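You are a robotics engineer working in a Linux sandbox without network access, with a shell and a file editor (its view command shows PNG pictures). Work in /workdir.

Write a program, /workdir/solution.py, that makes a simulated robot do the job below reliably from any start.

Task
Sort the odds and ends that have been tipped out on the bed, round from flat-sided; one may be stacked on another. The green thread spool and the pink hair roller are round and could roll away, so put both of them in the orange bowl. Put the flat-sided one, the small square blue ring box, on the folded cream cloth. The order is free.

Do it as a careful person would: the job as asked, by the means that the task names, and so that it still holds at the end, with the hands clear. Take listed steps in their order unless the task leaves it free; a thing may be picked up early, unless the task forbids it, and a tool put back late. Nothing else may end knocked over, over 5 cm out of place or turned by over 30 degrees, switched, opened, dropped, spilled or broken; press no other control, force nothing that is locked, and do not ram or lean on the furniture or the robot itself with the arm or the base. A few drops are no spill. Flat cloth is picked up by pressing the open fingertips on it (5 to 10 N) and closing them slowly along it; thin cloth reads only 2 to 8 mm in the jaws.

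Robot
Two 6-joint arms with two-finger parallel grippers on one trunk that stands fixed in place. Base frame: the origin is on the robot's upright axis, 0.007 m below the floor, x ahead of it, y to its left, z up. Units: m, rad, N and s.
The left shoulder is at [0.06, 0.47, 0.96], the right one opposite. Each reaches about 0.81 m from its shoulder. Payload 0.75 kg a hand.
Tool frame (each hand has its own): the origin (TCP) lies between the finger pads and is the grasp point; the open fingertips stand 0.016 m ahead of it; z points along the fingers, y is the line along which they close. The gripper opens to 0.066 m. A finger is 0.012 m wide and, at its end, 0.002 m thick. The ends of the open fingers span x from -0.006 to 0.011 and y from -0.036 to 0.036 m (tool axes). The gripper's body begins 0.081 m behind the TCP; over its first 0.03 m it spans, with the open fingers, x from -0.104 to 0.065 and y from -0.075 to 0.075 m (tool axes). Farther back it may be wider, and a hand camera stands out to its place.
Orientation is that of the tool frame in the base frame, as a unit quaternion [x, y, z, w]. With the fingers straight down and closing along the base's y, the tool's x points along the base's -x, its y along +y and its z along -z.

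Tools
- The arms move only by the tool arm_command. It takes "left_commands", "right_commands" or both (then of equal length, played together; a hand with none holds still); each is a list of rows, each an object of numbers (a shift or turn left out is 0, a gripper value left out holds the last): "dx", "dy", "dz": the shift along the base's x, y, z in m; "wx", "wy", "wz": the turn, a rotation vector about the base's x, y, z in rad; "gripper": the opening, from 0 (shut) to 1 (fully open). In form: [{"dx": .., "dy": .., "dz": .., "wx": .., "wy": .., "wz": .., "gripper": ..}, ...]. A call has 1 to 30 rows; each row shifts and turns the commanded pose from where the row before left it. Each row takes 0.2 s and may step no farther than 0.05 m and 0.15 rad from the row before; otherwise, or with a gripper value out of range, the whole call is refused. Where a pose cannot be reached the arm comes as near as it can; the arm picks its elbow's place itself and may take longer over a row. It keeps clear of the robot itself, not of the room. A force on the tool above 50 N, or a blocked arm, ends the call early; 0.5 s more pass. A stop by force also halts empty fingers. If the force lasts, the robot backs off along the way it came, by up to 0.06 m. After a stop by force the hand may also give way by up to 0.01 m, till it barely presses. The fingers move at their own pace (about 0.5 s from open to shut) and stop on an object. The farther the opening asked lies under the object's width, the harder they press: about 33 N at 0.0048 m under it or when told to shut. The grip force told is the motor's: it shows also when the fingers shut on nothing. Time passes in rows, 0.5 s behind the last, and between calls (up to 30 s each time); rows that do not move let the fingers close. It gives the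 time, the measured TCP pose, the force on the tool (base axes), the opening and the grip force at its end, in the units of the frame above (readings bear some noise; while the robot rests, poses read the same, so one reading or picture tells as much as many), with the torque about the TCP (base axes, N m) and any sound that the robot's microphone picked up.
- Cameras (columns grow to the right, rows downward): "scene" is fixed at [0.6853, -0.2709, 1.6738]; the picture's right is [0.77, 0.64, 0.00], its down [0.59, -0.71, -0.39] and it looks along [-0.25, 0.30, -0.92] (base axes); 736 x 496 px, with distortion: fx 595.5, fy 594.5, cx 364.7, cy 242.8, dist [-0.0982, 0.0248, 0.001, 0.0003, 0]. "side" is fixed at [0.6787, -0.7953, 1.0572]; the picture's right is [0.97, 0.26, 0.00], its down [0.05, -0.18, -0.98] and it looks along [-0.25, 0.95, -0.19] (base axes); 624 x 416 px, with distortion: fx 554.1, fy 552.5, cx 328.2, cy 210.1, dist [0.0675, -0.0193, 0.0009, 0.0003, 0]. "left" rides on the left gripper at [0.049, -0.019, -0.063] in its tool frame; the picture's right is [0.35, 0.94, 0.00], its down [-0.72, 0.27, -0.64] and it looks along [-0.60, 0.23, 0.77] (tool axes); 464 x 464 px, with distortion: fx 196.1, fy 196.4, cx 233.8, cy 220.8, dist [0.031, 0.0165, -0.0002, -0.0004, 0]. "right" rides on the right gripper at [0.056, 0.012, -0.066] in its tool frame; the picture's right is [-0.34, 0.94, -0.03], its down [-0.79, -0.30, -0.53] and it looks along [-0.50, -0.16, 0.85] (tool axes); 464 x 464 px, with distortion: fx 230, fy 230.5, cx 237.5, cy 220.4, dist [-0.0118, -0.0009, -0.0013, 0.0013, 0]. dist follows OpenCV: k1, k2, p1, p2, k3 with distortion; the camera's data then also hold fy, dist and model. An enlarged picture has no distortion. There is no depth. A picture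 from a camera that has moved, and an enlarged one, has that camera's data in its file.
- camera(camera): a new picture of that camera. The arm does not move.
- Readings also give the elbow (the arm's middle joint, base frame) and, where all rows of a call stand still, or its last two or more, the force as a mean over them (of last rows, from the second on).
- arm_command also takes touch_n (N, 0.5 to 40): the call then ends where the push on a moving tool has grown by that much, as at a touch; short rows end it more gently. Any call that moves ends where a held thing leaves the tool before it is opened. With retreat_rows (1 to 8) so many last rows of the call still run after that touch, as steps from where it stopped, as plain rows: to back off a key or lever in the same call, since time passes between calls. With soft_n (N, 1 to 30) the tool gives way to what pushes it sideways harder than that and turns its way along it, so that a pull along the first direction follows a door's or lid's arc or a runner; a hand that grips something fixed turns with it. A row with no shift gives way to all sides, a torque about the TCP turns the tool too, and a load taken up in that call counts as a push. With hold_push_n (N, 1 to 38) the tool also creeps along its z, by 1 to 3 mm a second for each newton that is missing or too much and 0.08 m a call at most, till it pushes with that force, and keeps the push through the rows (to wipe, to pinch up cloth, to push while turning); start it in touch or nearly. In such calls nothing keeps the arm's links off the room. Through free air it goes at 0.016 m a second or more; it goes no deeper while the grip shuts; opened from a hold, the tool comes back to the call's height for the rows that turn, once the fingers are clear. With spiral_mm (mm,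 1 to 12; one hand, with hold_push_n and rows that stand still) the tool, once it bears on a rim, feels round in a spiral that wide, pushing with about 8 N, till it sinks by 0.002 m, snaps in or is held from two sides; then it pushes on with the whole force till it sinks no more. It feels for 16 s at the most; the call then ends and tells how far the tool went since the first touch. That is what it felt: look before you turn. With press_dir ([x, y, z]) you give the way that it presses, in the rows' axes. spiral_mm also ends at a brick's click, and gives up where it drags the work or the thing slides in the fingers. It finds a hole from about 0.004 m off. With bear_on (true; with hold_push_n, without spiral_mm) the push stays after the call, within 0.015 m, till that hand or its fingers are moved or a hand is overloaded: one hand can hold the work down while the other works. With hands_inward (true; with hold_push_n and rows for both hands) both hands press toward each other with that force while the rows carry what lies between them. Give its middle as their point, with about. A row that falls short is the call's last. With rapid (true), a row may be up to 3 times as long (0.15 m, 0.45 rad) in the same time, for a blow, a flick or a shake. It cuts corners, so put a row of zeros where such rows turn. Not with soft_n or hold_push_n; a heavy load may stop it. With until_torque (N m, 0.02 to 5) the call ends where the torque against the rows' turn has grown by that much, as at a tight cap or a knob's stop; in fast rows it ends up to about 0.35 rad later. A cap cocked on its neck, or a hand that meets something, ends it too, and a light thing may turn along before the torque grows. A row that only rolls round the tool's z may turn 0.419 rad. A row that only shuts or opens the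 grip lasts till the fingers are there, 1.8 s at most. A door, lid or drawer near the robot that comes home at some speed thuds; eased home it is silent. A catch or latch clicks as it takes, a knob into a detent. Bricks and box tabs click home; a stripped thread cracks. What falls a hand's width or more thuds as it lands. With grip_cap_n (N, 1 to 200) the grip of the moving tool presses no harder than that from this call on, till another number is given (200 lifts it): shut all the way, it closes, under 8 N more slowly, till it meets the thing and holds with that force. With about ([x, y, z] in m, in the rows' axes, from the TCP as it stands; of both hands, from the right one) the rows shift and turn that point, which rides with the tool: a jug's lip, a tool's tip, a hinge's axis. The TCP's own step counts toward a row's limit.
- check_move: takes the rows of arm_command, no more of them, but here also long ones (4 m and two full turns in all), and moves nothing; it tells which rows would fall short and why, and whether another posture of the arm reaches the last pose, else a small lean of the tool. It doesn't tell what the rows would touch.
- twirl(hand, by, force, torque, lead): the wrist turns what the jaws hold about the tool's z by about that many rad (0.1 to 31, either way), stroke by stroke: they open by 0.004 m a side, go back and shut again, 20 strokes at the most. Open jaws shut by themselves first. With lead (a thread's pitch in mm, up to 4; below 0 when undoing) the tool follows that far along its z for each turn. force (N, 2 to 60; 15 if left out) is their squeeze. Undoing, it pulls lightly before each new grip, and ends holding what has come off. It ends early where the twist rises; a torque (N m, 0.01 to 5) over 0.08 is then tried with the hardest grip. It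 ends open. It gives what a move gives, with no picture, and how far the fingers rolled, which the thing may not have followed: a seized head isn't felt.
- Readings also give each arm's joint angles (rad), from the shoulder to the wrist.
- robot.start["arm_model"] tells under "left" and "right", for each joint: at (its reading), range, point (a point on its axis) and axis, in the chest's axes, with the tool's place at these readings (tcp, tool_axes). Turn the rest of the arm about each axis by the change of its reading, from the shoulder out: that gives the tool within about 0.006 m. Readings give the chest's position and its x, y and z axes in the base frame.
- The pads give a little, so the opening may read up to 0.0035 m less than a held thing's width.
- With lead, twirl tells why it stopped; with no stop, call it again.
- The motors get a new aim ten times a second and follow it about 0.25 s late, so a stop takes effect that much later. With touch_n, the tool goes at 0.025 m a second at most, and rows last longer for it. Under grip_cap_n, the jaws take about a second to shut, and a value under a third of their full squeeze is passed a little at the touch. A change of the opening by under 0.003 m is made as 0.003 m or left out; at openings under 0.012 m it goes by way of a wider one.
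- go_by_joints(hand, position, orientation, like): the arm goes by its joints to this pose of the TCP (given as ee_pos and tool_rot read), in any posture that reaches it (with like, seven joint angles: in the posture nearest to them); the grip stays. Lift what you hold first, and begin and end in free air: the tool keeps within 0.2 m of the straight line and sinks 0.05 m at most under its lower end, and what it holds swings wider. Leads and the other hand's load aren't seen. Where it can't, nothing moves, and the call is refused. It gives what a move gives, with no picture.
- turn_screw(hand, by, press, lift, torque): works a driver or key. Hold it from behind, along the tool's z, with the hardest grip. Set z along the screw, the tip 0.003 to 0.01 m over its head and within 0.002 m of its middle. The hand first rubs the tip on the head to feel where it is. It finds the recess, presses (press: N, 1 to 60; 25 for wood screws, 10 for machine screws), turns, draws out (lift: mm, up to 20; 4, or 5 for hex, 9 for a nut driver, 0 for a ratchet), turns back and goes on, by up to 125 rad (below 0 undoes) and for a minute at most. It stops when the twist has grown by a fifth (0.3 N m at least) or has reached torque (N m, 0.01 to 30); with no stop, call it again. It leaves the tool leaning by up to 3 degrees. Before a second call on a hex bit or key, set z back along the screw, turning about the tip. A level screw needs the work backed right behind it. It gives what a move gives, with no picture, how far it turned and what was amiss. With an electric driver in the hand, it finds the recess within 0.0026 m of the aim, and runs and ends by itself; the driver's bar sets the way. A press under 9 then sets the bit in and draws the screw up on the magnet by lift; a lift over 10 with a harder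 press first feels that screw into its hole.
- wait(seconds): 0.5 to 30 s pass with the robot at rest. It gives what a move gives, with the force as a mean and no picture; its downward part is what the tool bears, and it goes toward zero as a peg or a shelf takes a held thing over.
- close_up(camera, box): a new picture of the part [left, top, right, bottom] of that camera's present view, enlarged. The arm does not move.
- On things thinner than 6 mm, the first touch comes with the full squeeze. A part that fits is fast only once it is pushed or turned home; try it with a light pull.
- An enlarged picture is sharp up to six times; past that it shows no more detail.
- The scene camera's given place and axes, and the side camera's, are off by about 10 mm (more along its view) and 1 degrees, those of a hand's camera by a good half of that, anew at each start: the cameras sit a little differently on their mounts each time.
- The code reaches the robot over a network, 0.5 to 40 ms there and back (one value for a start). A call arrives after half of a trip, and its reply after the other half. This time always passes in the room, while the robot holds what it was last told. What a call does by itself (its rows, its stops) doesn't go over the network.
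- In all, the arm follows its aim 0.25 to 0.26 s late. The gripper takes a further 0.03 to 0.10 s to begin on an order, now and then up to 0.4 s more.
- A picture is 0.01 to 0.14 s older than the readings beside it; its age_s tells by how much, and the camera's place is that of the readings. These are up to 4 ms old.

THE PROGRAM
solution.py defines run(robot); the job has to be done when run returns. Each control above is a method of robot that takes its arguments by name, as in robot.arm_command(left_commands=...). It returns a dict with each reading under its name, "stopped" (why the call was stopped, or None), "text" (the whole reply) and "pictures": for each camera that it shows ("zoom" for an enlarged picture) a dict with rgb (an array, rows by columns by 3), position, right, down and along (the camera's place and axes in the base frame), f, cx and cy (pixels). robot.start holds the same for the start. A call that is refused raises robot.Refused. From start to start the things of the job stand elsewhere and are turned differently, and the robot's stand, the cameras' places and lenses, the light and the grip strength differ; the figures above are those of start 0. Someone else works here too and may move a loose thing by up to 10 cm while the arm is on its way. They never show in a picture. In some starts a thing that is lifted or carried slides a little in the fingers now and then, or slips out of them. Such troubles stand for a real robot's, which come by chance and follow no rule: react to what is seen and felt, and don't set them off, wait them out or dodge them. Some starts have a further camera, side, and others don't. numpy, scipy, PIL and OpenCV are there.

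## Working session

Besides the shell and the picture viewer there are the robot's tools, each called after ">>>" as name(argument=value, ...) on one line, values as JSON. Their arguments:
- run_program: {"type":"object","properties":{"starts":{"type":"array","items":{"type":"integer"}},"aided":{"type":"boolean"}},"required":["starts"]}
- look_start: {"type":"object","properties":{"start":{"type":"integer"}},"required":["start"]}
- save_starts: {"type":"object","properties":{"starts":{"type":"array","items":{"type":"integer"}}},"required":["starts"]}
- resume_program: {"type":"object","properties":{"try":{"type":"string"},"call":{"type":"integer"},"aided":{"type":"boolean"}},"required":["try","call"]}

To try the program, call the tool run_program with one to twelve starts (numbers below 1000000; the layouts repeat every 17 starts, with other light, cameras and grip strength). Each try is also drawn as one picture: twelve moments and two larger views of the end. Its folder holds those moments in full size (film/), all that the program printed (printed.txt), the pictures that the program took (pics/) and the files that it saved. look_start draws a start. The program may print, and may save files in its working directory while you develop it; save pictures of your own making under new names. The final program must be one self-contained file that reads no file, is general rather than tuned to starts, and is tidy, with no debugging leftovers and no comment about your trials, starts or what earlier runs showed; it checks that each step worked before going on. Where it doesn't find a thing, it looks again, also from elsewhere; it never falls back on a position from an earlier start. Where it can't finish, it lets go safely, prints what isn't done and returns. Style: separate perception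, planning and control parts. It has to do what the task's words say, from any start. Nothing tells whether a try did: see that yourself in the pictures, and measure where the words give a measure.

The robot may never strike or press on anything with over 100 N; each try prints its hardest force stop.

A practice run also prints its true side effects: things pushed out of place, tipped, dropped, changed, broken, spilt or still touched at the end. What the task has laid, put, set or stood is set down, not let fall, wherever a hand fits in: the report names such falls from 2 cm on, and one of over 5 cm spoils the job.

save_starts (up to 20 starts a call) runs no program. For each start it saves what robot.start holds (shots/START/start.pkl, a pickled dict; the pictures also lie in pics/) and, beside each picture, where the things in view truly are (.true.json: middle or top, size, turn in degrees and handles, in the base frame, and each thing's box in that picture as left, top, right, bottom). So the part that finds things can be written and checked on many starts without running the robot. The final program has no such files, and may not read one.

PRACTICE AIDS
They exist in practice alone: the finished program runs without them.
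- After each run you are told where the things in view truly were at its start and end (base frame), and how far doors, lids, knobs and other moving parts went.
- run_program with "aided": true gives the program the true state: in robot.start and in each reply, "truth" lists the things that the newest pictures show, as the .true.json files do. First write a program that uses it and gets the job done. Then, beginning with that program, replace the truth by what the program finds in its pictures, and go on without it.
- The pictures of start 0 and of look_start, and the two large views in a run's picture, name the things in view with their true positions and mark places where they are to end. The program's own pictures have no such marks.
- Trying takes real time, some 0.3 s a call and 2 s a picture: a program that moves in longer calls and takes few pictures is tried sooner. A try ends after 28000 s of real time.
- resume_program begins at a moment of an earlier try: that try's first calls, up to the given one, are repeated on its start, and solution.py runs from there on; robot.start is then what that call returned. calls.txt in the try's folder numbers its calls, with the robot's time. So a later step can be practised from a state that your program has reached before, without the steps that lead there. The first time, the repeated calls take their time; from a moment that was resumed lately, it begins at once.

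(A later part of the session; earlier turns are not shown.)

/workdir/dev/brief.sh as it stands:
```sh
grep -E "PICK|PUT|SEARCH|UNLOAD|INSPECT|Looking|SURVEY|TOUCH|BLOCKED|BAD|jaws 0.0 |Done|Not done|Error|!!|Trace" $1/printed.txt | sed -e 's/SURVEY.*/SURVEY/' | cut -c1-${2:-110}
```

```bash
cd /workdir; sh dev/brief.sh runs/012_start95 | cut -c1-220 | head -150
```

```text
[  9   6.7] SURVEY
[ 15  24.8] PICK left thread spool 
[ 26  41.0]   jaws 0.0 0.0257 23.1
[ 27  42.5] PUT left   
[ 41  53.4] TOUCHED True 2,-0,25 load at 509,59,733 axis -6,5,100 tilt 10
[ 51  65.1] SURVEY
[ 51  65.1] PICK left thread spool 
[ 63  85.7]   jaws 0.0 0.0257 21.6
[ 64  87.2] PUT left   
[ 78  97.1] TOUCHED True 2,-1,21 load at 531,32,728 axis 1,-5,100 tilt 30
[ 93 113.8] SURVEY
[ 93 113.8] SEARCH right thread spool
[108 161.6] SEARCH left thread spool
[110 165.2]    see left   spool q0.59 p 610,34,669 z 97,-20,12 s0.99 err 11,-3,-21 MOVED BAD
[111 173.9] INSPECT right bowl
[115 183.4] PICK right hair roller 
[118 190.3]    see right  spool q0.66 p 641,46,670 z 83,-46,31 s0.99 err 23,9,-20 MOVED BAD
[120 197.1]    see right  spool q0.59 p 641,48,674 z 91,-38,17 s0.99 err 16,8,-16  BAD
[126 207.6]   jaws 0.0 0.0257 22.8
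[127 209.2] PUT right bowl  
[148 231.1] TOUCHED True 3,1,14 load at 606,-74,723 axis -22,-17,96 tilt 25
[159 240.9] SURVEY
[159 240.9] INSPECT left cloth
[164 246.7] PICK left ring box 
[175 258.2]   jaws 0.0 0.0489 23.4
[176 259.8] PUT left cloth  
[180 263.0]    see left   spool q0.44 p 657,81,698 z 94,-34,-2 s0.99 err -18,-1,6  BAD
[183 265.4]    see left   spool q0.41 p 656,86,699 z 96,-27,-1 s0.99 err -19,-0,7  BAD
[190 271.0] TOUCHED False 1,-1,3 load at 347,266,742 axis 1,-8,100 tilt 4
[193 275.5]    see left   spool q0.42 p 651,97,701 z 97,-22,-3 s0.99 err -24,9,9  BAD
[200 279.9] SURVEY
[200 279.9] SEARCH right bowl
[203 288.7] SEARCH left thread spool
Looking again: no hand can take the thread spool to the bowl
[211 298.9] SURVEY
[211 298.9] SEARCH right bowl
[214 307.5] SEARCH left thread spool
Looking again: no hand can take the thread spool to the bowl
[222 314.8] SURVEY
[222 314.8] SEARCH right bowl
[225 323.4] SEARCH left thread spool
Looking again: no hand can take the thread spool to the bowl
[233 330.5] SURVEY
[233 330.5] SEARCH right bowl
[236 339.0] SEARCH left thread spool
Looking again: no hand can take the thread spool to the bowl
[244 346.1] SURVEY
Not done: the thread spool is not seen in its place (bowl).
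```

```bash
cd /workdir; sh dev/brief.sh runs/012_start112 | cut -c1-220 | head -150; wc -l dev/p*.py
```

```text
[  9   6.8] SURVEY
[ 11  18.9] PICK left thread spool 
[ 14  24.9]    see left  ng box q0.87 p 433,105,714 z -4,-8,100 s1.00 err -4,13,-19  BAD
[ 14  24.9]    see left  roller q0.80 p 466,16,723 z 6,-17,98 s1.01 err -4,12,-13  BAD
[ 16  28.6]    see left  bowl   q0.92 p 602,-54,719 z 2,-15,99 s1.00 err -4,11,-16  BAD
[ 16  28.6]    see left  ng box q0.81 p 433,105,718 z -4,-7,100 s1.00 err -4,13,-15  BAD
[ 24  41.7]   jaws 0.0 0.0256 21.8
[ 25  43.2] PUT left   
[ 37  51.8] TOUCHED True 1,0,28 load at 513,65,736 axis -11,8,99 tilt 10
[ 53  63.1] SURVEY
[ 53  63.1] SEARCH right thread spool
[ 61  87.2]    see right  spool q0.54 p 613,77,686 z -66,70,-28 s0.97 err 13,16,-5 MOVED BAD
[ 62  95.2] SEARCH right bowl
[ 65 102.1] SEARCH left thread spool
Looking again: no hand can take the thread spool to the bowl
[ 73 109.1] SURVEY
[ 73 109.1] INSPECT right bowl
[ 77 119.2] PICK right hair roller 
[ 89 142.9]   jaws 0.0 0.026 22.8
[ 90 144.4] PUT right bowl  
[107 162.6] TOUCHED True 1,1,23 load at 606,-71,732 axis -15,-8,99 tilt 24
[118 176.5] SURVEY
[118 176.5] INSPECT left cloth
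[123 182.6] PICK left ring box 
[135 194.5]   jaws 0.0 0.0488 22.6
[136 196.1] PUT left cloth  
[150 206.9] TOUCHED False 2,-1,4 load at 350,267,743 axis -0,-9,100 tilt 5
[160 215.4] SURVEY
[160 215.4] SEARCH right bowl
[163 223.7] SEARCH left thread spool
Looking again: no hand can take the thread spool to the bowl
[171 230.7] SURVEY
[171 230.7] PICK left thread spool 
[182 256.4] BLOCKED True -3,9,16
[189 266.7] BLOCKED True -1,7,15
[196 278.2] BLOCKED True 5,2,15
[206 299.9] BLOCKED True 3,-2,15
[214 309.6] BLOCKED True 4,-3,14
[228 331.1] BLOCKED True 2,-4,14
Looking again: the hand does not come round the thread spool
[238 345.6] SURVEY
[238 345.6] PICK left thread spool 
[248 361.8] BLOCKED True 2,-1,13
[256 370.6] BLOCKED True 3,-4,13
[263 384.8] BLOCKED True 2,-5,14
[271 394.5] BLOCKED True 1,-2,14
[279 403.8] BLOCKED True 3,-5,14
[286 417.1] BLOCKED True 5,-0,14
[298 436.9] BLOCKED True 2,-2,11
[307 445.4] BLOCKED True 3,-3,11
Looking again: the hand does not come round the thread spool
[317 460.1] SURVEY
[317 460.1] PICK left thread spool 
[329 481.7] BLOCKED True 2,-5,11
[336 493.2] BLOCKED True 2,-2,13
[344 504.4] BLOCKED True 2,-3,11
[351 516.8] BLOCKED True 4,-0,14
[365 537.8] BLOCKED True 2,-3,10
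[373 545.9] BLOCKED True 4,-5,9
[380 553.1] BLOCKED True 2,-2,10
Looking again: the hand does not come round the thread spool
[390 567.8] SURVEY
Not done: the thread spool is not seen in its place (bowl).
  244 dev/p1_geometry.py
  720 dev/p2_perception.py
  333 dev/p3_planning.py
  404 dev/p4_control.py
  233 dev/per.py
 1934 total
```

```bash
cd /workdir/dev; cat p3_planning.py
```

```text
# ======================================================================================
# Planning
# ======================================================================================

PITCHES = np.radians(np.arange(-65, 66, 5))  # leans of the hand about its closing line
HOVER = 0.05                                 # the last stop before a grasp
TIP_CLEARANCE = 0.009                        # of the fingertips, over what a thing rests on
RISES = (0.0, 0.008, 0.016, 0.03, 0.06)      # the heights at which the way down to a pose is checked,
FALL_COSTS = (0.0, 5.0, 8.0, 18.0, np.inf)   # and what it costs to let go there, if the hand fits no lower


class ArmModel:
    """Kinematics of one arm: waist, upper arm from the vertical, elbow bend, and the three of the wrist."""

    def __init__(self, start, hand):
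        model = start["arm_model"][hand]
        chest = Pose(np.array(start["chest position"]), np.array(start["chest axes"]).T)
        self.shoulder, elbow, wrist = chest @ np.array(model["point"])[[1, 3, 5]]
        self.upper, self.fore = length(elbow - self.shoulder), length(wrist - elbow)
        self.hand = length(chest @ np.array(model["tcp"]) - wrist)
        lean = np.arccos((elbow - self.shoulder)[2] / self.upper)
        self.most_lean = lean + model["range"][1][1] - model["at"][1]

    def angles(self, p, R):
        """The joint angles for one tool pose or for many."""
        x, y, z = (p - self.hand * R[..., 2] - self.shoulder).T
        cosine = (x * x + y * y + z * z - self.upper ** 2 - self.fore ** 2) / (2 * self.upper * self.fore)
        bend = np.arccos(np.clip(cosine, -1, 1))
        lean = np.arctan2(np.hypot(x, y), z) - np.arctan2(self.fore * np.sin(bend),
                                                          self.upper + self.fore * np.cos(bend))
        waist = np.arctan2(y, x)
        forearm = Rotation.from_euler("ZY", np.stack([waist, lean + bend], -1)).as_matrix()
        M = np.swapaxes(forearm, -1, -2) @ R
        return np.stack([waist, lean, bend, np.arctan2(M[..., 1, 2], M[..., 0, 2]),
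                         np.arccos(np.clip(M[..., 2, 2], -1, 1)), np.arctan2(M[..., 2, 1], -M[..., 2, 0])], -1)

    def links(self, angles):
        """The frames of the upper arm, the forearm and the tool."""
        waist, lean, bend = angles[:3]
        upper = Pose(self.shoulder, turn(UP * waist) @ turn(Y * lean))
        fore = upper @ Pose(UP * self.upper, turn(Y * bend))
        wrist = fore @ Pose(UP * self.fore, Rotation.from_euler("ZYZ", angles[3:]).as_matrix())
        return upper, fore, wrist.shifted(wrist.R[:, 2] * self.hand)

    def path(self, start, goal, shares):
        """Poses on the way: the TCP goes straight, and the tool turns as evenly moving joints turn it."""
        first, last = (self.angles(pose.p, pose.R) for pose in (start, goal))
        return [Pose(start.p + share * (goal.p - start.p), self.links(first + share * (last - first))[2].R)
                for share in shares]

    def strain(self, p, R):
        """How awkward tool poses are for the arm; infinite where it cannot take them."""
        _, _, bend, twist, pitch, roll = self.angles(p, R).T
        wrist = p - self.hand * R[..., 2] - self.shoulder
        out, up = length(wrist[..., :2]), wrist[..., 2]
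        lean = np.minimum(np.arctan2(out, up), self.most_lean)
        spare = self.fore - np.hypot(out - self.upper * np.sin(lean), up - self.upper * np.cos(lean))
        possible = (spare > 0) & (bend < 2.3) & (abs(twist) < 1.8) & (abs(pitch - 1.15) < 0.95) & (abs(roll) < 2.9)
        cost = 2 * ramp(spare, 0.025, 0.004) ** 2 + 3 * ramp(spare, 0.004, 0.0) + 4 * ramp(pitch, 0.55, 0.2) ** 2
        cost += 0.5 * twist ** 2 + 0.25 * roll ** 2 + 3 * ramp(abs(roll), 2.0, 2.9)
        return np.where(possible, cost, np.inf)

    def drawn_in(self, pose, margin):
        """The pose, brought as much nearer as it takes to stay so far short of full stretch."""
        wrist = pose.p - self.hand * pose.R[:, 2] - self.shoulder
        return pose.shifted(unit(wrist) * min(0.0, self.upper + self.fore - margin - length(wrist)))

    def facing(self, point, pitch=0.0):
        """The hand pointing down over a point, leaning away from the shoulder by pitch."""
        x, y, _ = point - self.shoulder
        return turn(UP * np.arctan2(y, x)) @ turn(Y * (np.pi - pitch))


@dataclass
class Option:
    cost: float = np.inf
    pose: Pose = None
    rise: float = 0.0  # how far over the pose the hand has to stop


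@dataclass
class Site:
    """Where a thing may be set down: points on a surface, with what each of them costs."""
    points: np.ndarray
    costs: np.ndarray
    normal: np.ndarray
    depth: float = 0.02  # how far under the seen surface the hand may feel for it


def tool_frames(closings, up):
    """Tool orientations (closing line by pitch) that point against `up` at zero pitch."""
    y = np.repeat(closings[:, None], len(PITCHES), 1)
    down = unit(y * (y @ up)[..., None] - up)
    z = down * np.cos(PITCHES)[:, None] - np.cross(y, down) * np.sin(PITCHES)[:, None]
    return np.stack([np.cross(y, z), y, z], -1)


def holds(thing):
    """The ways of holding a thing, in its own axes: closing lines, their costs, and the point to take."""
    middle = np.zeros(3)
    if thing.is_round:
        rising = thing.pose.R[2, 2]
        point = UP * np.sign(rising) * (thing.scale * thing.size[1] / 2 - 0.018) if abs(rising) > 0.7 else middle
        lines = ring(1, count=36)
        by_the_ends = np.array([UP, -UP]), np.full(2, 8.0), middle
        return [(lines, 3 * (lines @ thing.pose.R[2]) ** 2, point), by_the_ends]
    skews = corners([0], *[np.linspace(-0.28, 0.28, 9)] * 2)
    skews = skews[length(skews) < 0.3]
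    lines = np.vstack([side * unit(np.roll(X + skews, face, 1)) for side in (1, -1) for face in range(3)])
    over_the_clasp = np.abs(lines[:, 1]) > 0.7
    return [(lines, np.tile(90 * length(skews) ** 2, 6) + 30 * over_the_clasp, middle)]


def way_up(pose):
    """The steepest way out that keeps a thing midway between the fingers."""
    return unit(UP - pose.R[:, 1] * pose.R[2, 1])


def way_back(pose):
    """The way out along the fingers."""
    return -pose.R[:, 2]


def gaps(solids, poses, obstacles):
    """How near bodies (tool frame) come to the obstacle points in each of the poses."""
    points = np.array([pose.inverse() @ obstacles for pose in poses])
    near = (np.abs(points - [-0.025, 0, -0.04]) < [0.12, 0.1, 0.125]).all(-1)
    distances = np.full(near.shape, np.inf)
    distances[near] = np.min([solid.distance(points[near]) for solid in solids], 0)
    return distances.min(1, initial=np.inf)


def crowding(solids, pose, obstacles, way):
    """What it costs to bring bodies (tool frame) past the obstacle points, down to each rise over a pose."""
    room = gaps(solids, [pose.shifted(rise * way(pose)) for rise in RISES], obstacles)
    room = np.minimum.accumulate(room[::-1])[::-1]
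    return np.where(room > -0.006, 6 * (np.maximum(0.015 - room, 0) / 0.012) ** 2, np.inf)


def drop(points, ups):
    """How far points (tool frame) reach below the TCP, for each upward direction (tool frame)."""
    return -(ups @ points.reshape(-1, 3).T).min(-1)


def scraping(ups, heights):
    """What it costs to bring the hand's body near the bed, with the TCP at these heights over it."""
    room = heights - drop(PALM_CORNERS, ups)
    return np.where(room > 0.015, 6 * ramp(room, 0.035, 0.015) ** 2, np.inf)


def slanting(R):
    """What it costs that the fingers do not point straight down."""
    tilt = np.arccos(-R[..., 2, 2].clip(-1, 1))
    return 3 * tilt ** 2 + 20 * np.maximum(tilt - 0.8, 0)


def departure(p, R, kept):
    """What it costs to give up the pose that the hand is already heading for."""
    if kept is None:
        return 0.0
    return 2 * np.sqrt(np.maximum(3 - (R * kept.R).sum((-1, -2)), 0)) + 30 * length(p - kept.p)


def cheapest(p, R, costs, solids, obstacles, way, rise_costs=(0.0,), limit=200):
    """The pose with the least cost plus crowding; that is worked out only while it can matter."""
    best = Option()
    for k in np.argsort(costs)[:limit]:
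        if costs[k] >= best.cost:
            break
        pose = Pose(p[k], R[k])
        for rise, cost, crowd in zip(RISES, rise_costs, crowding(solids, pose, obstacles, way)):
            best = min(best, Option(costs[k] + cost + crowd, pose, rise), key=lambda option: option.cost)
    return best


class Planner:
    """Chooses the poses of one arm."""

    def __init__(self, world, hand, model):
        self.world, self.hand, self.model = world, hand, model
        self.failed = []  # poses that have not worked

    def strain(self, p, R):
        error = self.world.errors[self.hand]
        distrust = sum(3 * ramp(departure(p, R, pose), 1.2, 0.0) for pose in self.failed)
        return self.model.strain(p - error[:3], turn(-error[3:]) @ R) + distrust

    def obstacles(self, thing):
        others = self.world.others(thing, self.world.cloth)
        return np.vstack([np.empty((0, 3))] + [other.surface() for other in others])

    def viewpoint(self, point, distance):
        """An easy pose from which the hand points at a place, or comes as near to it as it can."""
        inward = unit((self.model.shoulder - point) * [1, 1, 0])
        pitch, short = (a.ravel() for a in np.meshgrid(np.radians(range(0, 36, 5)), np.arange(0, 0.6, 0.02)))
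        R = np.array([self.model.facing(point, angle) for angle in pitch])
        p = point - distance * R[..., 2] + (0.28 * distance + short[:, None]) * inward
        k = np.argmin(self.strain(p, R) + slanting(R) + 30 * short)
        return Pose(p[k], R[k])

    def grasps(self, thing, kept=None):
        """The best grasp of a thing for each way of holding it and each pitch of the hand."""
        floor, obstacles = thing.surface()[:, 2].min(), self.obstacles(thing)
        options = []
        for lines, costs, point in holds(thing):
            opening = clear_opening(thing, lines[0])
            solids = hand_solids(opening) + [CAMERA_VIEW]
            closings = lines @ thing.pose.R.T
            level = np.abs(closings[:, 2]) < 0.5
            for R in tool_frames(closings[level], UP).swapaxes(0, 1) if level.any() else ():
                p = thing.pose @ point - R @ PAD
                raised = np.maximum(floor + TIP_CLEARANCE + drop(fingertips(opening), R[:, 2]) - p[:, 2], 0)
                p[:, 2] += raised
                cost = costs[level] + slanting(R) + (raised / 0.005) ** 2 + scraping(R[:, 2], p[:, 2] - floor)
                cost += self.strain(p, R) + departure(p, R, kept)
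                options.append(cheapest(p, R, cost, solids, obstacles, way_back))
        return sorted((o for o in options if o.cost < np.inf), key=lambda option: option.cost)

    def placement(self, thing, grip, site, kept=None, loyalty=1, limit=1500):
        """The best pose in which to set down a thing that sits in the hand as `grip` says."""
        flat = swing(UP, site.normal)
        closings = unit(np.vstack([ring(1, z, 24) for z in (0, 0.1, -0.1)])) @ flat.T
        R = tool_frames(closings, site.normal).reshape(-1, 3, 3)
        normal = site.normal @ R
        upright = normal @ grip.R
        depth = -(normal @ (grip.R @ thing.skin.T)).min(1) * thing.scale
        if thing.is_round:
            lean = np.arccos(np.minimum(np.abs(upright[:, 2]), 1))
            toppling = 1.0 + 100 * (depth - thing.size[0] / 2)
            costs = np.minimum((lean / 0.2) ** 2, toppling)
        else:
            lean = np.arccos(np.minimum(np.abs(upright).max(1), 1))
            costs = (lean / 0.08) ** 2 + 60 * (1 - np.round(upright[:, 2]))
        costs += slanting(R) + 20 * normal[:, 1] ** 2
        height = depth - normal @ grip.p
        costs += scraping(normal, height)
        tips = fingertips(clear_opening(thing, grip.R[1]))
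        costs += (np.maximum(drop(tips, normal) + 0.003 - height, 0) / 0.003) ** 2
        offsets = depth[:, None] * site.normal - R @ grip.p
        p = (offsets[:, None] + site.points).reshape(-1, 3)
        R = np.repeat(R, len(site.points), 0)
        costs = (costs[:, None] + site.costs).ravel() + self.strain(p, R) + loyalty * departure(p, R, kept)
        return cheapest(p, R, costs, laden_solids(thing, grip), self.obstacles(thing), way_up, FALL_COSTS, limit)

    def carrying_height(self, thing, grip, start, goal):
        """A low height for the TCP at which hand and load pass the things on their way."""
        solids, obstacles = laden_solids(thing, grip), self.obstacles(thing)
        way = self.model.path(start, goal, np.linspace(0, 1, 16))
        height = 0.035 + max(self.world.level(pose.p) + drop(grip @ thing.skin, pose.R[2]) for pose in way)
        height = max(height, goal.p[2] + 0.03)
        while gaps(solids, [pose.at_height(height) for pose in way], obstacles).min() < 0.022:
            height += 0.005
        return height

    def transfer(self, thing, site, kept=None):
        """The grasp with which a thing is best taken and set down on a site."""
        best = Option()
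        for grasp in self.grasps(thing, kept):
            if grasp.cost >= best.cost:
                break
            place = self.placement(thing, seated(thing, grasp.pose), site, limit=200)
            best = min(best, Option(grasp.cost + place.cost, grasp.pose), key=lambda option: option.cost)
        return best


def clear_opening(thing, line):
    """The opening at which the fingers pass a thing on both sides, closing along a line in its axes."""
    return min(FULL_OPENING, thing.width(line) + 0.02)


def laden_solids(thing, grip):
    return hand_solids(clear_opening(thing, grip.R[1])) + [solid.at(grip) for solid in thing.solids]


def seated(thing, tool):
    """A thing's pose in the tool frame once the closing fingers have centred and squared it."""
    grip = tool.inverse() @ thing.pose
    if thing.is_round and abs(grip.R[1, 2]) < 0.7:
        square = swing(grip.R[:, 2], unit(grip.R[:, 2] * [1, 0, 1]))
    else:
        face = grip.R[:, np.abs(grip.R[1]).argmax()]
        square = swing(face * np.sign(face[1]), Y)
    return Pose((PAD + square @ (grip.p - PAD)) * [1, 0, 1], square @ grip.R)


def room_costs(world, thing, points, *ignored):
    """What it costs to stand a thing on each point, for its nearness to the other things."""
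    costs = np.zeros(len(points))
    for other in world.others(thing, *ignored):
        room = length(points[:, None, :2] - other.surface()[:, :2]).min(1) - thing.size[0] / 2
        costs += 10 * ramp(room, 0.025, 0.0) ** 2
    return costs


def home_site(world, thing, home):
    """The floor of the bowl, or the middle of the cloth, which is too soft to be felt."""
    if home is world.bowl:
        spots = np.vstack([ring(0, count=1), ring(0.015, count=8), ring(0.028, count=12)])
        points = home.pose @ (home.scale * (spots - UP * (home.size[1] / 2 - 0.004)))
        more_to_come = any(other is not thing and not world.is_home(other) for other in (world.spool, world.roller))
        costs = 50 * (0.028 - length(spots)) if more_to_come else 10 * length(spots)
        normal, depth = home.pose.R[:, 2], 0.014
    else:
        spots = np.vstack([ring(0, count=1), ring(0.014, count=8), ring(0.028, count=12)])
        points = home.pose @ (spots + UP * home.size[1] / 2)
        costs = (length(spots) / 0.02) ** 2
        normal, depth = unit(2 * home.pose.R[:, 2] + UP), 0.004
    return Site(points, costs + room_costs(world, thing, points, home), normal, depth)


def former_site(world, thing):
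    """The bed at and round the place from which a thing was taken."""
    spots = np.vstack([ring(0, count=1), ring(0.03, count=6), ring(0.07, count=12)])
    return bed_site(world, thing, thing.pose.p + spots, 20 * length(spots))


def relay_site(world, thing, receiver):
    """Free places on the bed, between bowl and cloth, from where the other arm can take a thing on."""
    ends = world.bowl.foot(), world.cloth.foot()
    aside = unit(np.cross(UP, ends[1] - ends[0]))
    points = np.vstack([np.linspace(*ends, 25) + k * aside for k in (-0.06, -0.03, 0, 0.03)])
    stretch = length(points[:, :2] - receiver.shoulder[:2])
    return bed_site(world, thing, points, (np.maximum(stretch - 0.55, 0) / 0.05) ** 2)


def bed_site(world, thing, points, costs):
    """The best of some places on the bare bed."""
    points = np.array([[*point[:2], world.level(point)] for point in points])
    costs = costs + room_costs(world, thing, points)
    best = np.argsort(costs)[:16]
    return Site(points[best], costs[best], UP)
```

```bash
cd /workdir/dev; cat p4_control.py
```

```text
# ======================================================================================
# Control
# ======================================================================================

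FAST, CARRY, SLOW = 0.032, 0.022, 0.008  # mean metres a row
GRIP_FORCE = 25                          # newtons
EMPTY = 0.014                            # the opening under which the fingers hold nothing
COARSE, FINE = 0.012, 0.004              # metres a step, when feeling the way down
ATTEMPTS = 6                             # to move each thing
SEARCHES = 2                             # that may be in vain, for each thing


class Setback(Exception):
    """A step has not worked; the job goes on from a new look at the bed."""


class Arm:
    """Moves one arm to true poses, making up for its soft joints and for its reading's error."""

    def __init__(self, robot, world, hand):
        self.robot, self.world, self.hand = robot, world, hand
        self.model = ArmModel(robot.start, hand)
        self.plan = Planner(world, hand, self.model)
        self.load = self.grip = None
        self._take_reading(robot.start)
        self._restart()

    def _take_reading(self, reply):
        self.read = Pose(np.array(reply[f"{self.hand}_ee_pos"]),
                         Rotation.from_quat(reply[f"{self.hand}_tool_rot"]).as_matrix())
        self.opening = reply[f"{self.hand}_opening"]
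        if self.opening < EMPTY:
            self.load = None

    def _restart(self):
        self.aim, self.trim, self.heading = self.read, np.zeros(6), np.zeros(6)

    @property
    def pose(self):
        return self.read + self.world.errors[self.hand]

    def solids(self):
        """The arm's bodies, as they hide the bed from the scene camera."""
        upper, fore, _ = self.model.links(self.model.angles(self.read.p, self.read.R))
        link = Solid.around(corners([-0.04, 0.04], [-0.04, 0.04], [-0.03, self.model.fore + 0.03]))
        wrist = Solid.around(corners([-0.035, 0.035], [-0.035, 0.035], [-0.09, -self.model.hand]))
        return [link.at(upper), link.at(fore)] + [s.at(self.pose) for s in [wrist] + hand_solids(self.opening)]

    def _send(self, rows, **options):
        load = self.load
        for first in range(0, len(rows), 30):
            reply = self.robot.arm_command(**{f"{self.hand}_commands": rows[first:first + 30]}, **options)
            self._take_reading(reply)
            if reply["stopped"]:
                self._restart()
                raise Setback(reply["stopped"])
        if load and not self.load:
            raise Setback(f"the {load.name} has slipped out")

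    def _lag(self, pose):
        """By how much each joint stays behind its command, from friction and from the arm's weight."""
        reach = length((pose.p - self.model.hand * pose.R[:, 2] - self.model.shoulder)[:2])
        friction = np.array([0.003, 0.004 + 0.035 * reach, 0.008, 0.0, 0.003, 0.0])
        return friction * self.heading - [0.0, 0.02 * reach, 0.005, 0.0, 0.0, 0.0]

    def move(self, goal, pace=FAST, learning=0.8):
        """Go straight to a pose, easing in and out. Returns by how much the tool fell short."""
        goal = self.model.drawn_in(goal + -self.world.errors[self.hand], 0.005)
        anchor, last = (self.model.angles(pose.p, pose.R) for pose in (self.read, goal))
        count = int(max(length(goal.p - self.read.p), 0.3 * length((goal - self.read)[3:]),
                        0.25 * np.abs(last - anchor)[3:].max()) / pace) + 1
        rows = []
        for pose in self.model.path(self.read, goal, (1 - np.cos(np.linspace(0, np.pi, count + 1)[1:])) / 2):
            angles = self.model.angles(pose.p, pose.R)
            moving = np.abs(angles - anchor) > 0.002
            self.heading = np.where(moving, np.sign(angles - anchor), self.heading)
            anchor = np.where(moving, angles, anchor)
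            aim = self.model.drawn_in(self.model.links(angles + self._lag(pose))[2] + self.trim, 0.002)
            step, self.aim = aim - self.aim, aim
            pieces = int(max(length(step[:3]) / 0.049, length(step[3:]) / 0.145)) + 1
            rows += [dict(zip(("dx", "dy", "dz", "wx", "wy", "wz"), (step / pieces).tolist()))] * pieces
        self._send(rows)
        short = goal - self.read
        if length(short[:3]) > 0.035:
            self._restart()
            raise Setback(f"the {self.hand} hand does not get to where it is sent")
        most = np.repeat([0.012, 0.05], 3)
        self.trim = self.trim + learning * np.clip(short, -most, most)
        return short[:3]

    def settle(self, goal, pace=SLOW, within=0.002):
        """Move, and mend what the soft joints leave over, but do not bear down on what is in the way."""
        trim, short = self.trim, self.move(goal, pace)
        for _ in range(3):
            if length(short) < within:
                break
            before, short = short, self.move(goal, pace)
            if max(before[2], short[2]) < -0.002 and short[2] < 0.75 * before[2]:
                self.trim[2] = trim[2]
                break

    def rise(self, height, pace=FAST):
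        for _ in range(2):
            if self.pose.p[2] < height - 0.008:
                self.move(self.pose.at_height(height), pace)

    def travel(self, goal, height=None, pace=FAST):
        """Go to a pose, and across no lower than `height`; if none is given, over everything."""
        if height is None:
            height = self.world.top() + 0.055
        self.rise(height, pace)
        if goal.p[2] < height - 0.01:
            self.move(goal.at_height(height), pace)
        self.move(goal, pace)

    def withdraw(self, way, distance=HOVER):
        self.move(self.pose.shifted(distance * way(self.pose)), SLOW)

    def lower(self, goal, step):
        """Go down to a pose in steps, but stop where the soft arm stays behind. Tells if the way was free."""
        start, least = self.pose, np.inf
        for share in np.linspace(0, 1, int(length(goal.p - start.p) / step + 1.8))[1:]:
            lag = -self.move(start + share * (goal - start), SLOW, learning=np.r_[0.3, 0.3, np.zeros(4)])[2]
            least = min(least, lag)
            if lag - least > 0.003 + 0.4 * step:
                return False
        return True

    def set_opening(self, opening, steps=1):
        if abs(opening - self.opening) > 0.003:
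            widths = np.linspace(self.opening, opening, steps + 1)[1:]
            self._send([{"gripper": float(np.clip(w / FULL_OPENING, 0, 1))} for w in widths],
                       grip_cap_n=GRIP_FORCE)

    def let_go(self):
        thing, self.load = self.load, None
        self.world.relocate(thing, self.pose @ self.grip)
        self.set_opening(clear_opening(thing, self.grip.R[1]), steps=3)
        self.withdraw(way_up)


class Job:
    """Brings each thing to its home, one transfer at a time, and checks the outcome."""

    def __init__(self, robot):
        self.world = world = World()
        self.arms = {hand: Arm(robot, world, hand) for hand in HANDS}
        self.eyes = Eyes(robot, world, self.arms)
        self.homes = world.homes
        self.attempts = dict.fromkeys(self.homes, 0)
        self.vain_searches = dict.fromkeys([world.bowl, world.cloth, *self.homes], 0)
        self.calibrated = set()
        self.inspected = {}
        self.troubles = (Setback, robot.Refused)

    def run(self):
        """Returns what is left undone."""
        for arm in self.arms.values():
            self.eyes.calibrate(arm)
        while True:
            self.take_stock()
            due = [thing for thing in self.homes if self.is_due(thing)]
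            if not due:
                return list(self.shortcomings())
            thing = min(due, key=lambda thing: self.attempts[thing] // 2)
            self.attempts[thing] += 1
            self.attempt(self.transfer, thing)

    def shortcomings(self):
        for thing, home in self.homes.items():
            if not self.world.is_home(thing):
                yield f"the {thing.name} is not seen in its place ({home.name})"
            elif not (thing.is_round or thing.pose.is_upright()):
                yield f"the {thing.name} is not the right way up"

    def attempt(self, step, *arguments):
        """Take a step, and tell if it went through."""
        try:
            step(*arguments)
        except self.troubles as trouble:
            print(f"Looking again: {trouble}")
            return False
        return True

    def is_due(self, thing):
        """Whether a thing has to be moved and can be moved now."""
        home = self.homes[thing]
        if not (thing.found and home.found) or self.attempts[thing] >= ATTEMPTS:
            return False
        covered = any(length((other.pose.p - thing.pose.p)[:2]) < 0.6 * thing.size[0]
                      and other.pose.p[2] > thing.pose.p[2] + 0.02
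                      for other in self.world.others(thing) if other in self.homes)
        tipped = not (thing.is_round or thing.pose.is_upright()) and self.attempts[thing] < ATTEMPTS - 2
        return not covered and (tipped or not self.world.is_home(thing))

    # ---- Looking ----

    def take_stock(self):
        """With the hands clear, find everything: by the scene camera, else by the hands' cameras."""
        self.clear_hands()
        self.eyes.survey()
        for thing in self.vain_searches:
            if not thing.found and self.vain_searches[thing] < SEARCHES:
                for arm in self.arms.values():
                    if not thing.found:
                        self.attempt(self.search, arm, thing)
                        self.clear_hands()
                self.vain_searches[thing] += not thing.found

    def search(self, arm, thing):
        """Look for a thing from above: where it was last, in the bowl, and all over the bed."""
        world, shoulder = self.world, arm.model.shoulder
        level = shoulder[2] - 0.2 if world.level() is None else world.level()
        places = [other.pose.p for other in (thing, world.bowl) if other.pose is not None]
        places += [np.array([x, share * shoulder[1], level]) for x, share in
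                   ((0.4, 0.2), (0.6, 0.2), (0.6, 0.8), (0.4, 0.8))]
        for place in places:
            if place[0] > 0.28 and length((place - shoulder)[:2]) < 0.75:
                self.calibrate(arm, place)
                arm.travel(arm.plan.viewpoint(place, 0.22))
                if self.eyes.glance(arm, thing):
                    return

    def calibrate(self, arm, point):
        """Find the hand camera's mount, with the bright bed behind the fingers."""
        if arm.hand in self.calibrated:
            return
        outward = (point - arm.model.shoulder) * [1, 1, 0]
        place = arm.model.shoulder + unit(outward) * min(length(outward) - 0.05, 0.48)
        place[2] = point[2] + 0.2
        for yaw in (0.0, 0.5, -0.5):
            arm.travel(Pose(place, turn(UP * yaw) @ arm.model.facing(place)))
            if self.eyes.calibrate(arm):
                break
        self.calibrated.add(arm.hand)

    def inspect(self, arm, home):
        """Measure a home from close by, unless this arm has done so since it last moved."""
        if length(self.inspected.get((arm, home), np.inf) - home.pose.p) > 0.01:
            for distance in (0.2, 0.11):
                arm.travel(arm.plan.viewpoint(home.pose.p + UP * home.size[1] / 2, distance))
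                if self.eyes.glance(arm, home):
                    self.inspected[arm, home] = home.pose.p

    def track(self, arm, thing, grasp):
        """Look at the thing that the hand is going for. Returns how far it is from where it was expected."""
        expected = thing.pose.p - arm.pose.p
        if not any(self.eyes.glance(arm, thing) for _ in range(2)):
            arm.plan.failed.append(grasp)
            raise Setback(f"the {thing.name} is not where it was")
        return length(thing.pose.p - arm.pose.p - expected)

    # ---- Moving the things ----

    def choose(self, thing):
        """The arm for a thing, and where it takes it: home, or to where the other arm can go on."""
        world, home = self.world, self.homes[thing]
        ways = []
        for arm, other in zip(self.arms.values(), reversed(self.arms.values())):
            ways.append((arm, home, partial(home_site, world, thing, home), 0.0))
            to_home, to_thing = (length((t.pose.p - other.model.shoulder)[:2]) for t in (home, thing))
            if world.bowl.found and world.cloth.found and to_thing > max(0.62, to_home):
                ways.append((arm, None, partial(relay_site, world, thing, other.model), 5.0))
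        costs = [arm.plan.transfer(thing, site()).cost + detour for arm, _, site, detour in ways]
        return ways[np.argmin(costs)][:3] if min(costs) < np.inf else None

    def transfer(self, thing):
        way = self.choose(thing)
        if way is None:
            for seen in (self.homes[thing], thing):
                self.search(min(self.arms.values(), key=lambda a: length(a.model.shoulder - seen.pose.p)), seen)
                self.clear_hands()
            raise Setback(f"no hand can take the {thing.name} to the {self.homes[thing].name}")
        arm, home, site = way
        self.calibrate(arm, thing.pose.p)
        if home:
            self.inspect(arm, home)
        self.pick(arm, thing, site)
        lifted = arm.pose
        if not self.attempt(self.put, arm, home, site, True) and arm.load:
            self.carry(arm, lifted)
            self.eyes.survey()
            self.put(arm, home, site, False)

    def pick(self, arm, thing, site):
        """Close in on a thing in stages, looking and planning anew at each, then take and lift it."""
        def plan(kept):
            option = arm.plan.transfer(thing, site(), kept)
            if option.pose is None:
                raise Setback(f"the {arm.hand} hand has no way to take the {thing.name}")
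            return option.pose

        grasp, close_by = plan(None), False
        for _ in range(10):
            hover = grasp.shifted(HOVER * way_back(grasp))
            opening = clear_opening(thing, seated(thing, grasp).R[1])
            arm.set_opening(opening)
            if close_by:
                arm.settle(hover, 1.5 * SLOW, within=0.004)
            else:
                arm.travel(arm.model.drawn_in(hover.shifted(0.08 * way_back(grasp)), 0.015))
            surprise = self.track(arm, thing, grasp)
            planned, grasp = grasp, plan(grasp)
            if close_by and surprise < 0.005 and grasp.is_near(planned, 0.006, 0.12):
                if self.straddle(arm, thing, grasp):
                    break
                arm.plan.failed.append(grasp)
                arm.withdraw(way_back)
                planned, grasp = grasp, plan(grasp)
            close_by = grasp.is_near(planned, 0.02, 0.4)
        else:
            raise Setback(f"the hand does not come round the {thing.name}")
        grip = seated(thing, arm.pose)
        arm.set_opening(0.0)
        if not EMPTY < arm.opening < thing.width(grip.R[1]) + 0.006:
            arm.plan.failed.append(grasp)
            arm.set_opening(opening)
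            raise Setback(f"the fingers have missed the {thing.name}")
        arm.load, arm.grip, thing.found = thing, grip, False
        arm.withdraw(way_back, 0.035)

    def straddle(self, arm, thing, grasp):
        """Lower the open fingers to both sides of a thing. Tells if it is seen well between them."""
        offset = grasp.p - thing.pose.p
        if not arm.lower(grasp, COARSE):
            return False
        for tolerance in ([0.004, 0.003, 0.005], [0.005, 0.004, 0.006], [0.007, 0.005, 0.008]):
            self.track(arm, thing, grasp)
            grasp = Pose(thing.pose.p + offset, grasp.R)
            off = (grasp.p - arm.pose.p) @ arm.pose.R
            if (np.abs(off) < tolerance).all():
                return True
            if length(off) > 0.012:
                break
            arm.settle(grasp)
        return False

    def carry(self, arm, goal):
        """Take the load across till it hangs over a pose."""
        height = arm.plan.carrying_height(arm.load, arm.grip, arm.pose, goal)
        arm.travel(goal.at_height(height), height, CARRY)

    def put(self, arm, home, site, wary):
        """Carry the load over its site, lower it in stages till it touches, and let go.

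        If wary, stop where the home is not seen on arrival or the load touches too early.
        """
        thing = arm.load

        def plan(kept, loyalty):
            option = arm.plan.placement(thing, arm.grip, site(), kept, loyalty)
            if option.pose is None:
                raise Setback(f"the {arm.hand} hand has no way to set the {thing.name} down")
            return option.pose, option.rise

        self.eyes.glance(arm, home)
        (place, rise), close_by = plan(None, 0), False
        for stage in range(1, 9):
            if not close_by:
                self.carry(arm, place)
            elif not arm.lower(place.shifted(UP * max(0.02, rise)), COARSE):
                arm.plan.failed.append(place)
                raise Setback(f"something is in the way of the {thing.name}")
            if self.eyes.glance(arm, None if close_by else home) is False and wary:
                raise Setback(f"the {home.name} is not where it was")
            planned, (place, rise) = place, plan(place, stage)
            if close_by and place.is_near(planned, 0.01, 0.2):
                break
            close_by = place.is_near(planned, 0.015, 0.3)
        else:
            raise Setback(f"the place for the {thing.name} does not stay put")
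        touched = not arm.lower(place.shifted(UP * (rise or -site().depth)), FINE)
        if wary and touched and arm.pose.p[2] - place.p[2] > rise + 0.012:
            arm.plan.failed.append(place)
            raise Setback(f"the {thing.name} has touched down too early")
        arm.let_go()
        self.eyes.glance(arm, thing)

    # ---- Clearing the hands ----

    def clear_hands(self):
        """Put down what is still held, and park the arms out of each other's way and the camera's view."""
        for arm in self.arms.values():
            if arm.load:
                self.attempt(self.put, arm, None, partial(former_site, self.world, arm.load), False)
            if arm.load:
                self.attempt(arm.lower, arm.pose.at_height(self.world.level()), COARSE)
            if arm.load:
                self.attempt(arm.let_go)
            any(self.attempt(self.park, arm) for _ in range(3))

    def park(self, arm):
        place = arm.model.shoulder + [0.25, 0.0, 0.09]
        if length(arm.pose.p - place) > 0.05:
            arm.travel(Pose(place, arm.model.facing(place)), self.world.top() + 0.1)
        arm.set_opening(FULL_OPENING)


def run(robot):
    shortcomings = Job(robot).run()
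    for shortcoming in shortcomings:
        print(f"Not done: {shortcoming}.")
    if not shortcomings:
        print("Done: the spool and the roller are in the bowl, the ring box is on the cloth.")
```

```bash
cd /workdir/dev; cat p1_geometry.py
```

```text
"""Sort the things on the bed: the round ones into the bowl, the ring box onto the cloth.

Perception fits the outlines of simple 3-D models to the pictures; a Kalman filter merges the fits
and learns the errors of the cameras and the arms on the way. Planning chooses a hand, a grasp and
a place that are within reach and clear of the other things. Control moves in stages, looks between
them, and takes a step again where it has not worked.
"""
from dataclasses import dataclass
from functools import partial

import cv2
import numpy as np
from scipy.spatial import ConvexHull
from scipy.spatial.transform import Rotation

HANDS = ("right", "left")
X, Y, UP = np.eye(3)

# ======================================================================================
# Geometry
# ======================================================================================


def length(v):
    return np.linalg.norm(v, axis=-1)


def unit(v):
    return v / np.maximum(length(v), 1e-12)[..., None]


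def turn(rotvec):
    return Rotation.from_rotvec(rotvec).as_matrix()


def swing(a, b):
    """The shortest turn from the direction a to the direction b."""
    axis = np.cross(a, b)
    return turn(unit(axis) * np.arctan2(length(axis), a @ b))


def turns(axis, degrees):
    return [turn(axis * np.radians(angle)) for angle in degrees]


def ring(radius, z=0.0, count=40):
    angle = np.linspace(0, 2 * np.pi, count, endpoint=False)
    return np.c_[radius * np.cos(angle), radius * np.sin(angle), np.full(count, z)]


def drum(radius, bottom, top, count=40):
    return np.vstack([ring(radius, bottom, count), ring(radius, top, count)])


def corners(xs, ys, zs):
    return np.stack(np.meshgrid(xs, ys, zs), -1).reshape(-1, 3)


def rounded_block(size, rounding):
    latitudes = np.radians([-85, -60, -30, -1, 1, 30, 60, 85])
    ball = np.vstack([ring(np.cos(a), np.sin(a), 16) for a in latitudes]) @ turn(UP * np.pi / 16)
    return np.sign(ball) * (np.array(size) / 2 - rounding) + ball * rounding


@dataclass(frozen=True, eq=False)
class Pose:
    p: np.ndarray
    R: np.ndarray

    def __matmul__(self, other):
        if isinstance(other, Pose):
            return Pose(self.p + self.R @ other.p, self.R @ other.R)
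        return self.p + other @ self.R.T

    def __add__(self, change):
        """This pose, shifted by change[:3] and turned on the spot by change[3:] (base axes)."""
        return Pose(self.p + change[:3], turn(change[3:6]) @ self.R)

    def __sub__(self, other):
        return np.r_[self.p - other.p, Rotation.from_matrix(self.R @ other.R.T).as_rotvec()]

    def shifted(self, shift):
        return Pose(self.p + shift, self.R)

    def at_height(self, z):
        return self.shifted(UP * (z - self.p[2]))

    def is_near(self, other, shift, angle):
        change = self - other
        return length(change[:3]) < shift and length(change[3:]) < angle

    def is_upright(self):
        return self.R[2, 2] > 0.7

    def inverse(self):
        return Pose(-self.p @ self.R, self.R.T)


@dataclass(frozen=True, eq=False)
class Solid:
    """A convex body, given by the planes that bound it."""
    normals: np.ndarray
    offsets: np.ndarray

    @staticmethod
    def around(*points):
        planes = np.unique(ConvexHull(np.vstack(points)).equations.round(6), axis=0)
        return Solid(planes[:, :3], planes[:, 3])

    def at(self, pose):
        normals = self.normals @ pose.R.T
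        return Solid(normals, self.offsets - normals @ pose.p)

    def distance(self, points):
        return (points @ self.normals.T + self.offsets).max(-1)

    def hides(self, points, eye, margin=0.0015):
        start = points @ self.normals.T + self.offsets - margin
        slope = (eye - points) @ self.normals.T + 1e-12
        crossing = -start / slope
        return np.where(slope < 0, crossing, 0).max(1) < np.where(slope > 0, crossing, 1).min(1)


# ======================================================================================
# Models of the hand and of the things
# ======================================================================================

FULL_OPENING = 0.066
PAD = np.array([0.003, 0.0, 0.006])  # the point between the fingers that a grasp aims with
FINGER_OUTLINE = np.array([[0.0162, 0.0166, -0.02], [0.0088, 0.0007, 0.017],
                           [-0.0012, 0.0002, 0.0159], [-0.0172, 0.0044, -0.03]])
FINGER_CORNERS = np.vstack([corners([-0.002, 0.009], [0, 0.002], [0.017]),
                            corners([-0.025, 0.025], [0.004, 0.027], [-0.042]),
                            corners([-0.029, 0.029], [0.005, 0.029], [-0.055, -0.081])])
PALM_CORNERS = np.array([corners([-0.034, 0.034], [-0.076, 0.076], [-0.081, -0.11]),    # rail
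                         corners([-0.118, 0.0], [-0.026, 0.026], [-0.092, -0.14]),      # motor
                         corners([0.036, 0.068], [-0.026, 0.026], [-0.06, -0.095])])    # camera
PALM = [Solid.around(block) for block in PALM_CORNERS]
CAMERA_VIEW = Solid.around(PALM_CORNERS[-1], PAD)


def finger_corners(opening):
    return [(FINGER_CORNERS + Y * opening / 2) * [1, side, 1] for side in (1, -1)]


def hand_solids(opening):
    """The hand's bodies in the tool frame, the space between the fingers included."""
    return PALM + [Solid.around(*finger_corners(opening))]


def fingertips(opening):
    return corners([-0.002, 0.009], np.array([-1, 1]) * (opening / 2 + 0.002), [0.017])


@dataclass(eq=False)
class Thing:
    """A thing's model, about its middle and with z up, and what is known of its place."""
    name: str
    size: tuple          # width and height
    parts: list          # (colour, corner points) of the convex pieces that are seen
    solids: list         # the bodies that hide and obstruct
    skin: np.ndarray     # points on its surface
    stances: list        # the ways in which it may rest
    twins: list          # turns after which it looks nearly the same
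    is_round: bool
    vagueness: float = 1.0
    least_shown: float = 0.3  # the share of its outline that has to be in view
    pose: Pose = None
    scale: float = 1.0
    found: bool = False

    @property
    def is_small(self):
        return self.size[0] < 0.1

    def surface(self):
        return self.pose @ (self.skin * self.scale)

    def width(self, line):
        """The thing's extent along a line in its own axes."""
        return np.ptp(self.skin @ line) * self.scale

    def foot(self):
        return self.pose.p - UP * self.scale * self.size[1] / 2


def cylinder(name, radius, height, parts, **more):
    top = height / 2
    skin = [ring(radius, z, 16) for z in np.linspace(-top, top, 9)] + [drum(radius / 2, -top, top, 8)]
    leaning = [turn(way) for way in np.vstack([ring(0.2, count=6), ring(0.5, count=8), ring(0.9, count=12)])]
    lying = [R @ turn(Y * np.pi / 2) for R in turns(UP, range(0, 180, 15))]
    return Thing(name, (2 * radius, height), parts, [Solid.around(drum(radius, -top, top, 16))],
                 np.vstack(skin), [np.eye(3)] + leaning + lying, is_round=True, **more)


def make_spool():
    parts = [("green", drum(0.0122, -0.024, 0.024))]
    for end in (1, -1):
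        parts += [("cream", drum(0.0135, end * 0.024, end * 0.028)), ("dark", ring(0.0028, end * 0.0281))]
    return cylinder("thread spool", 0.0135, 0.056, parts, twins=[])


def make_roller():
    neck = 0.0262
    parts = [("pink", drum(0.0129, -neck, neck)), ("dark", ring(0.0068, 0.0301))]
    for end in (1, -1):
        faces = [ring(0.016, end * z) for z in (neck, 0.03)]
        parts += [("pink", points) for points in (np.vstack(faces), *faces)]
    return cylinder("hair roller", 0.016, 0.06, parts, twins=turns(X, [180]))


def make_cork():
    parts = [("tan", np.vstack([ring(0.011, -0.011), ring(0.009, 0.011)]))]
    return cylinder("cork", 0.011, 0.022, parts, twins=[], vagueness=3.0)


def make_box():
    body = rounded_block((0.0502, 0.0502, 0.0424), 0.005)
    clasp = corners([-0.0078, 0.0078], [-0.0322, -0.025], [0.0063, 0.0102])
    label = corners([-0.0193, 0.0193], [-0.0063, 0.0063], [0.0215])
    grid = corners(*[np.linspace(-1, 1, 7)] * 3)
    skin = grid[np.abs(grid).max(1) == 1] * [0.025, 0.025, 0.021]
    twins = [R for R in Rotation.create_group("O").as_matrix() if np.trace(R) < 2.9]
    return Thing("ring box", (0.05, 0.042), [("blue", body), ("tan", clasp), ("cream", label)],
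                 [Solid.around(skin)], np.vstack([skin, clasp]), turns(UP, range(0, 90, 15)), twins,
                 is_round=False)


def make_bowl():
    foot, rim = ring(0.061, -0.0455, 64), ring(0.079, 0.0455, 64)
    staves = [np.vstack([foot[[k - 4, k]], rim[[k - 4, k]]]) for k in range(0, 64, 4)]
    solids = [Solid.around(stave * [1.01, 1.01, 1], stave * [0.97, 0.97, 1]) for stave in staves]
    skin = np.linspace(foot, rim, 8).reshape(-1, 3) * [0.98, 0.98, 1]
    return Thing("bowl", (0.158, 0.091), [("orange", np.vstack([foot, rim]))], solids, skin,
                 [np.eye(3)], [], is_round=True, vagueness=1.5)


def make_cloth():
    body = rounded_block((0.142, 0.162, 0.012), np.array([0.015, 0.015, 0.006]))
    skin = corners(np.linspace(-0.071, 0.071, 9), np.linspace(-0.081, 0.081, 9), [0.006])
    return Thing("cloth", (0.142, 0.012), [("cream", body)], [], skin,
                 turns(UP, range(0, 180, 15)), turns(UP, [90]), is_round=False, vagueness=3.0, least_shown=0.7)
```

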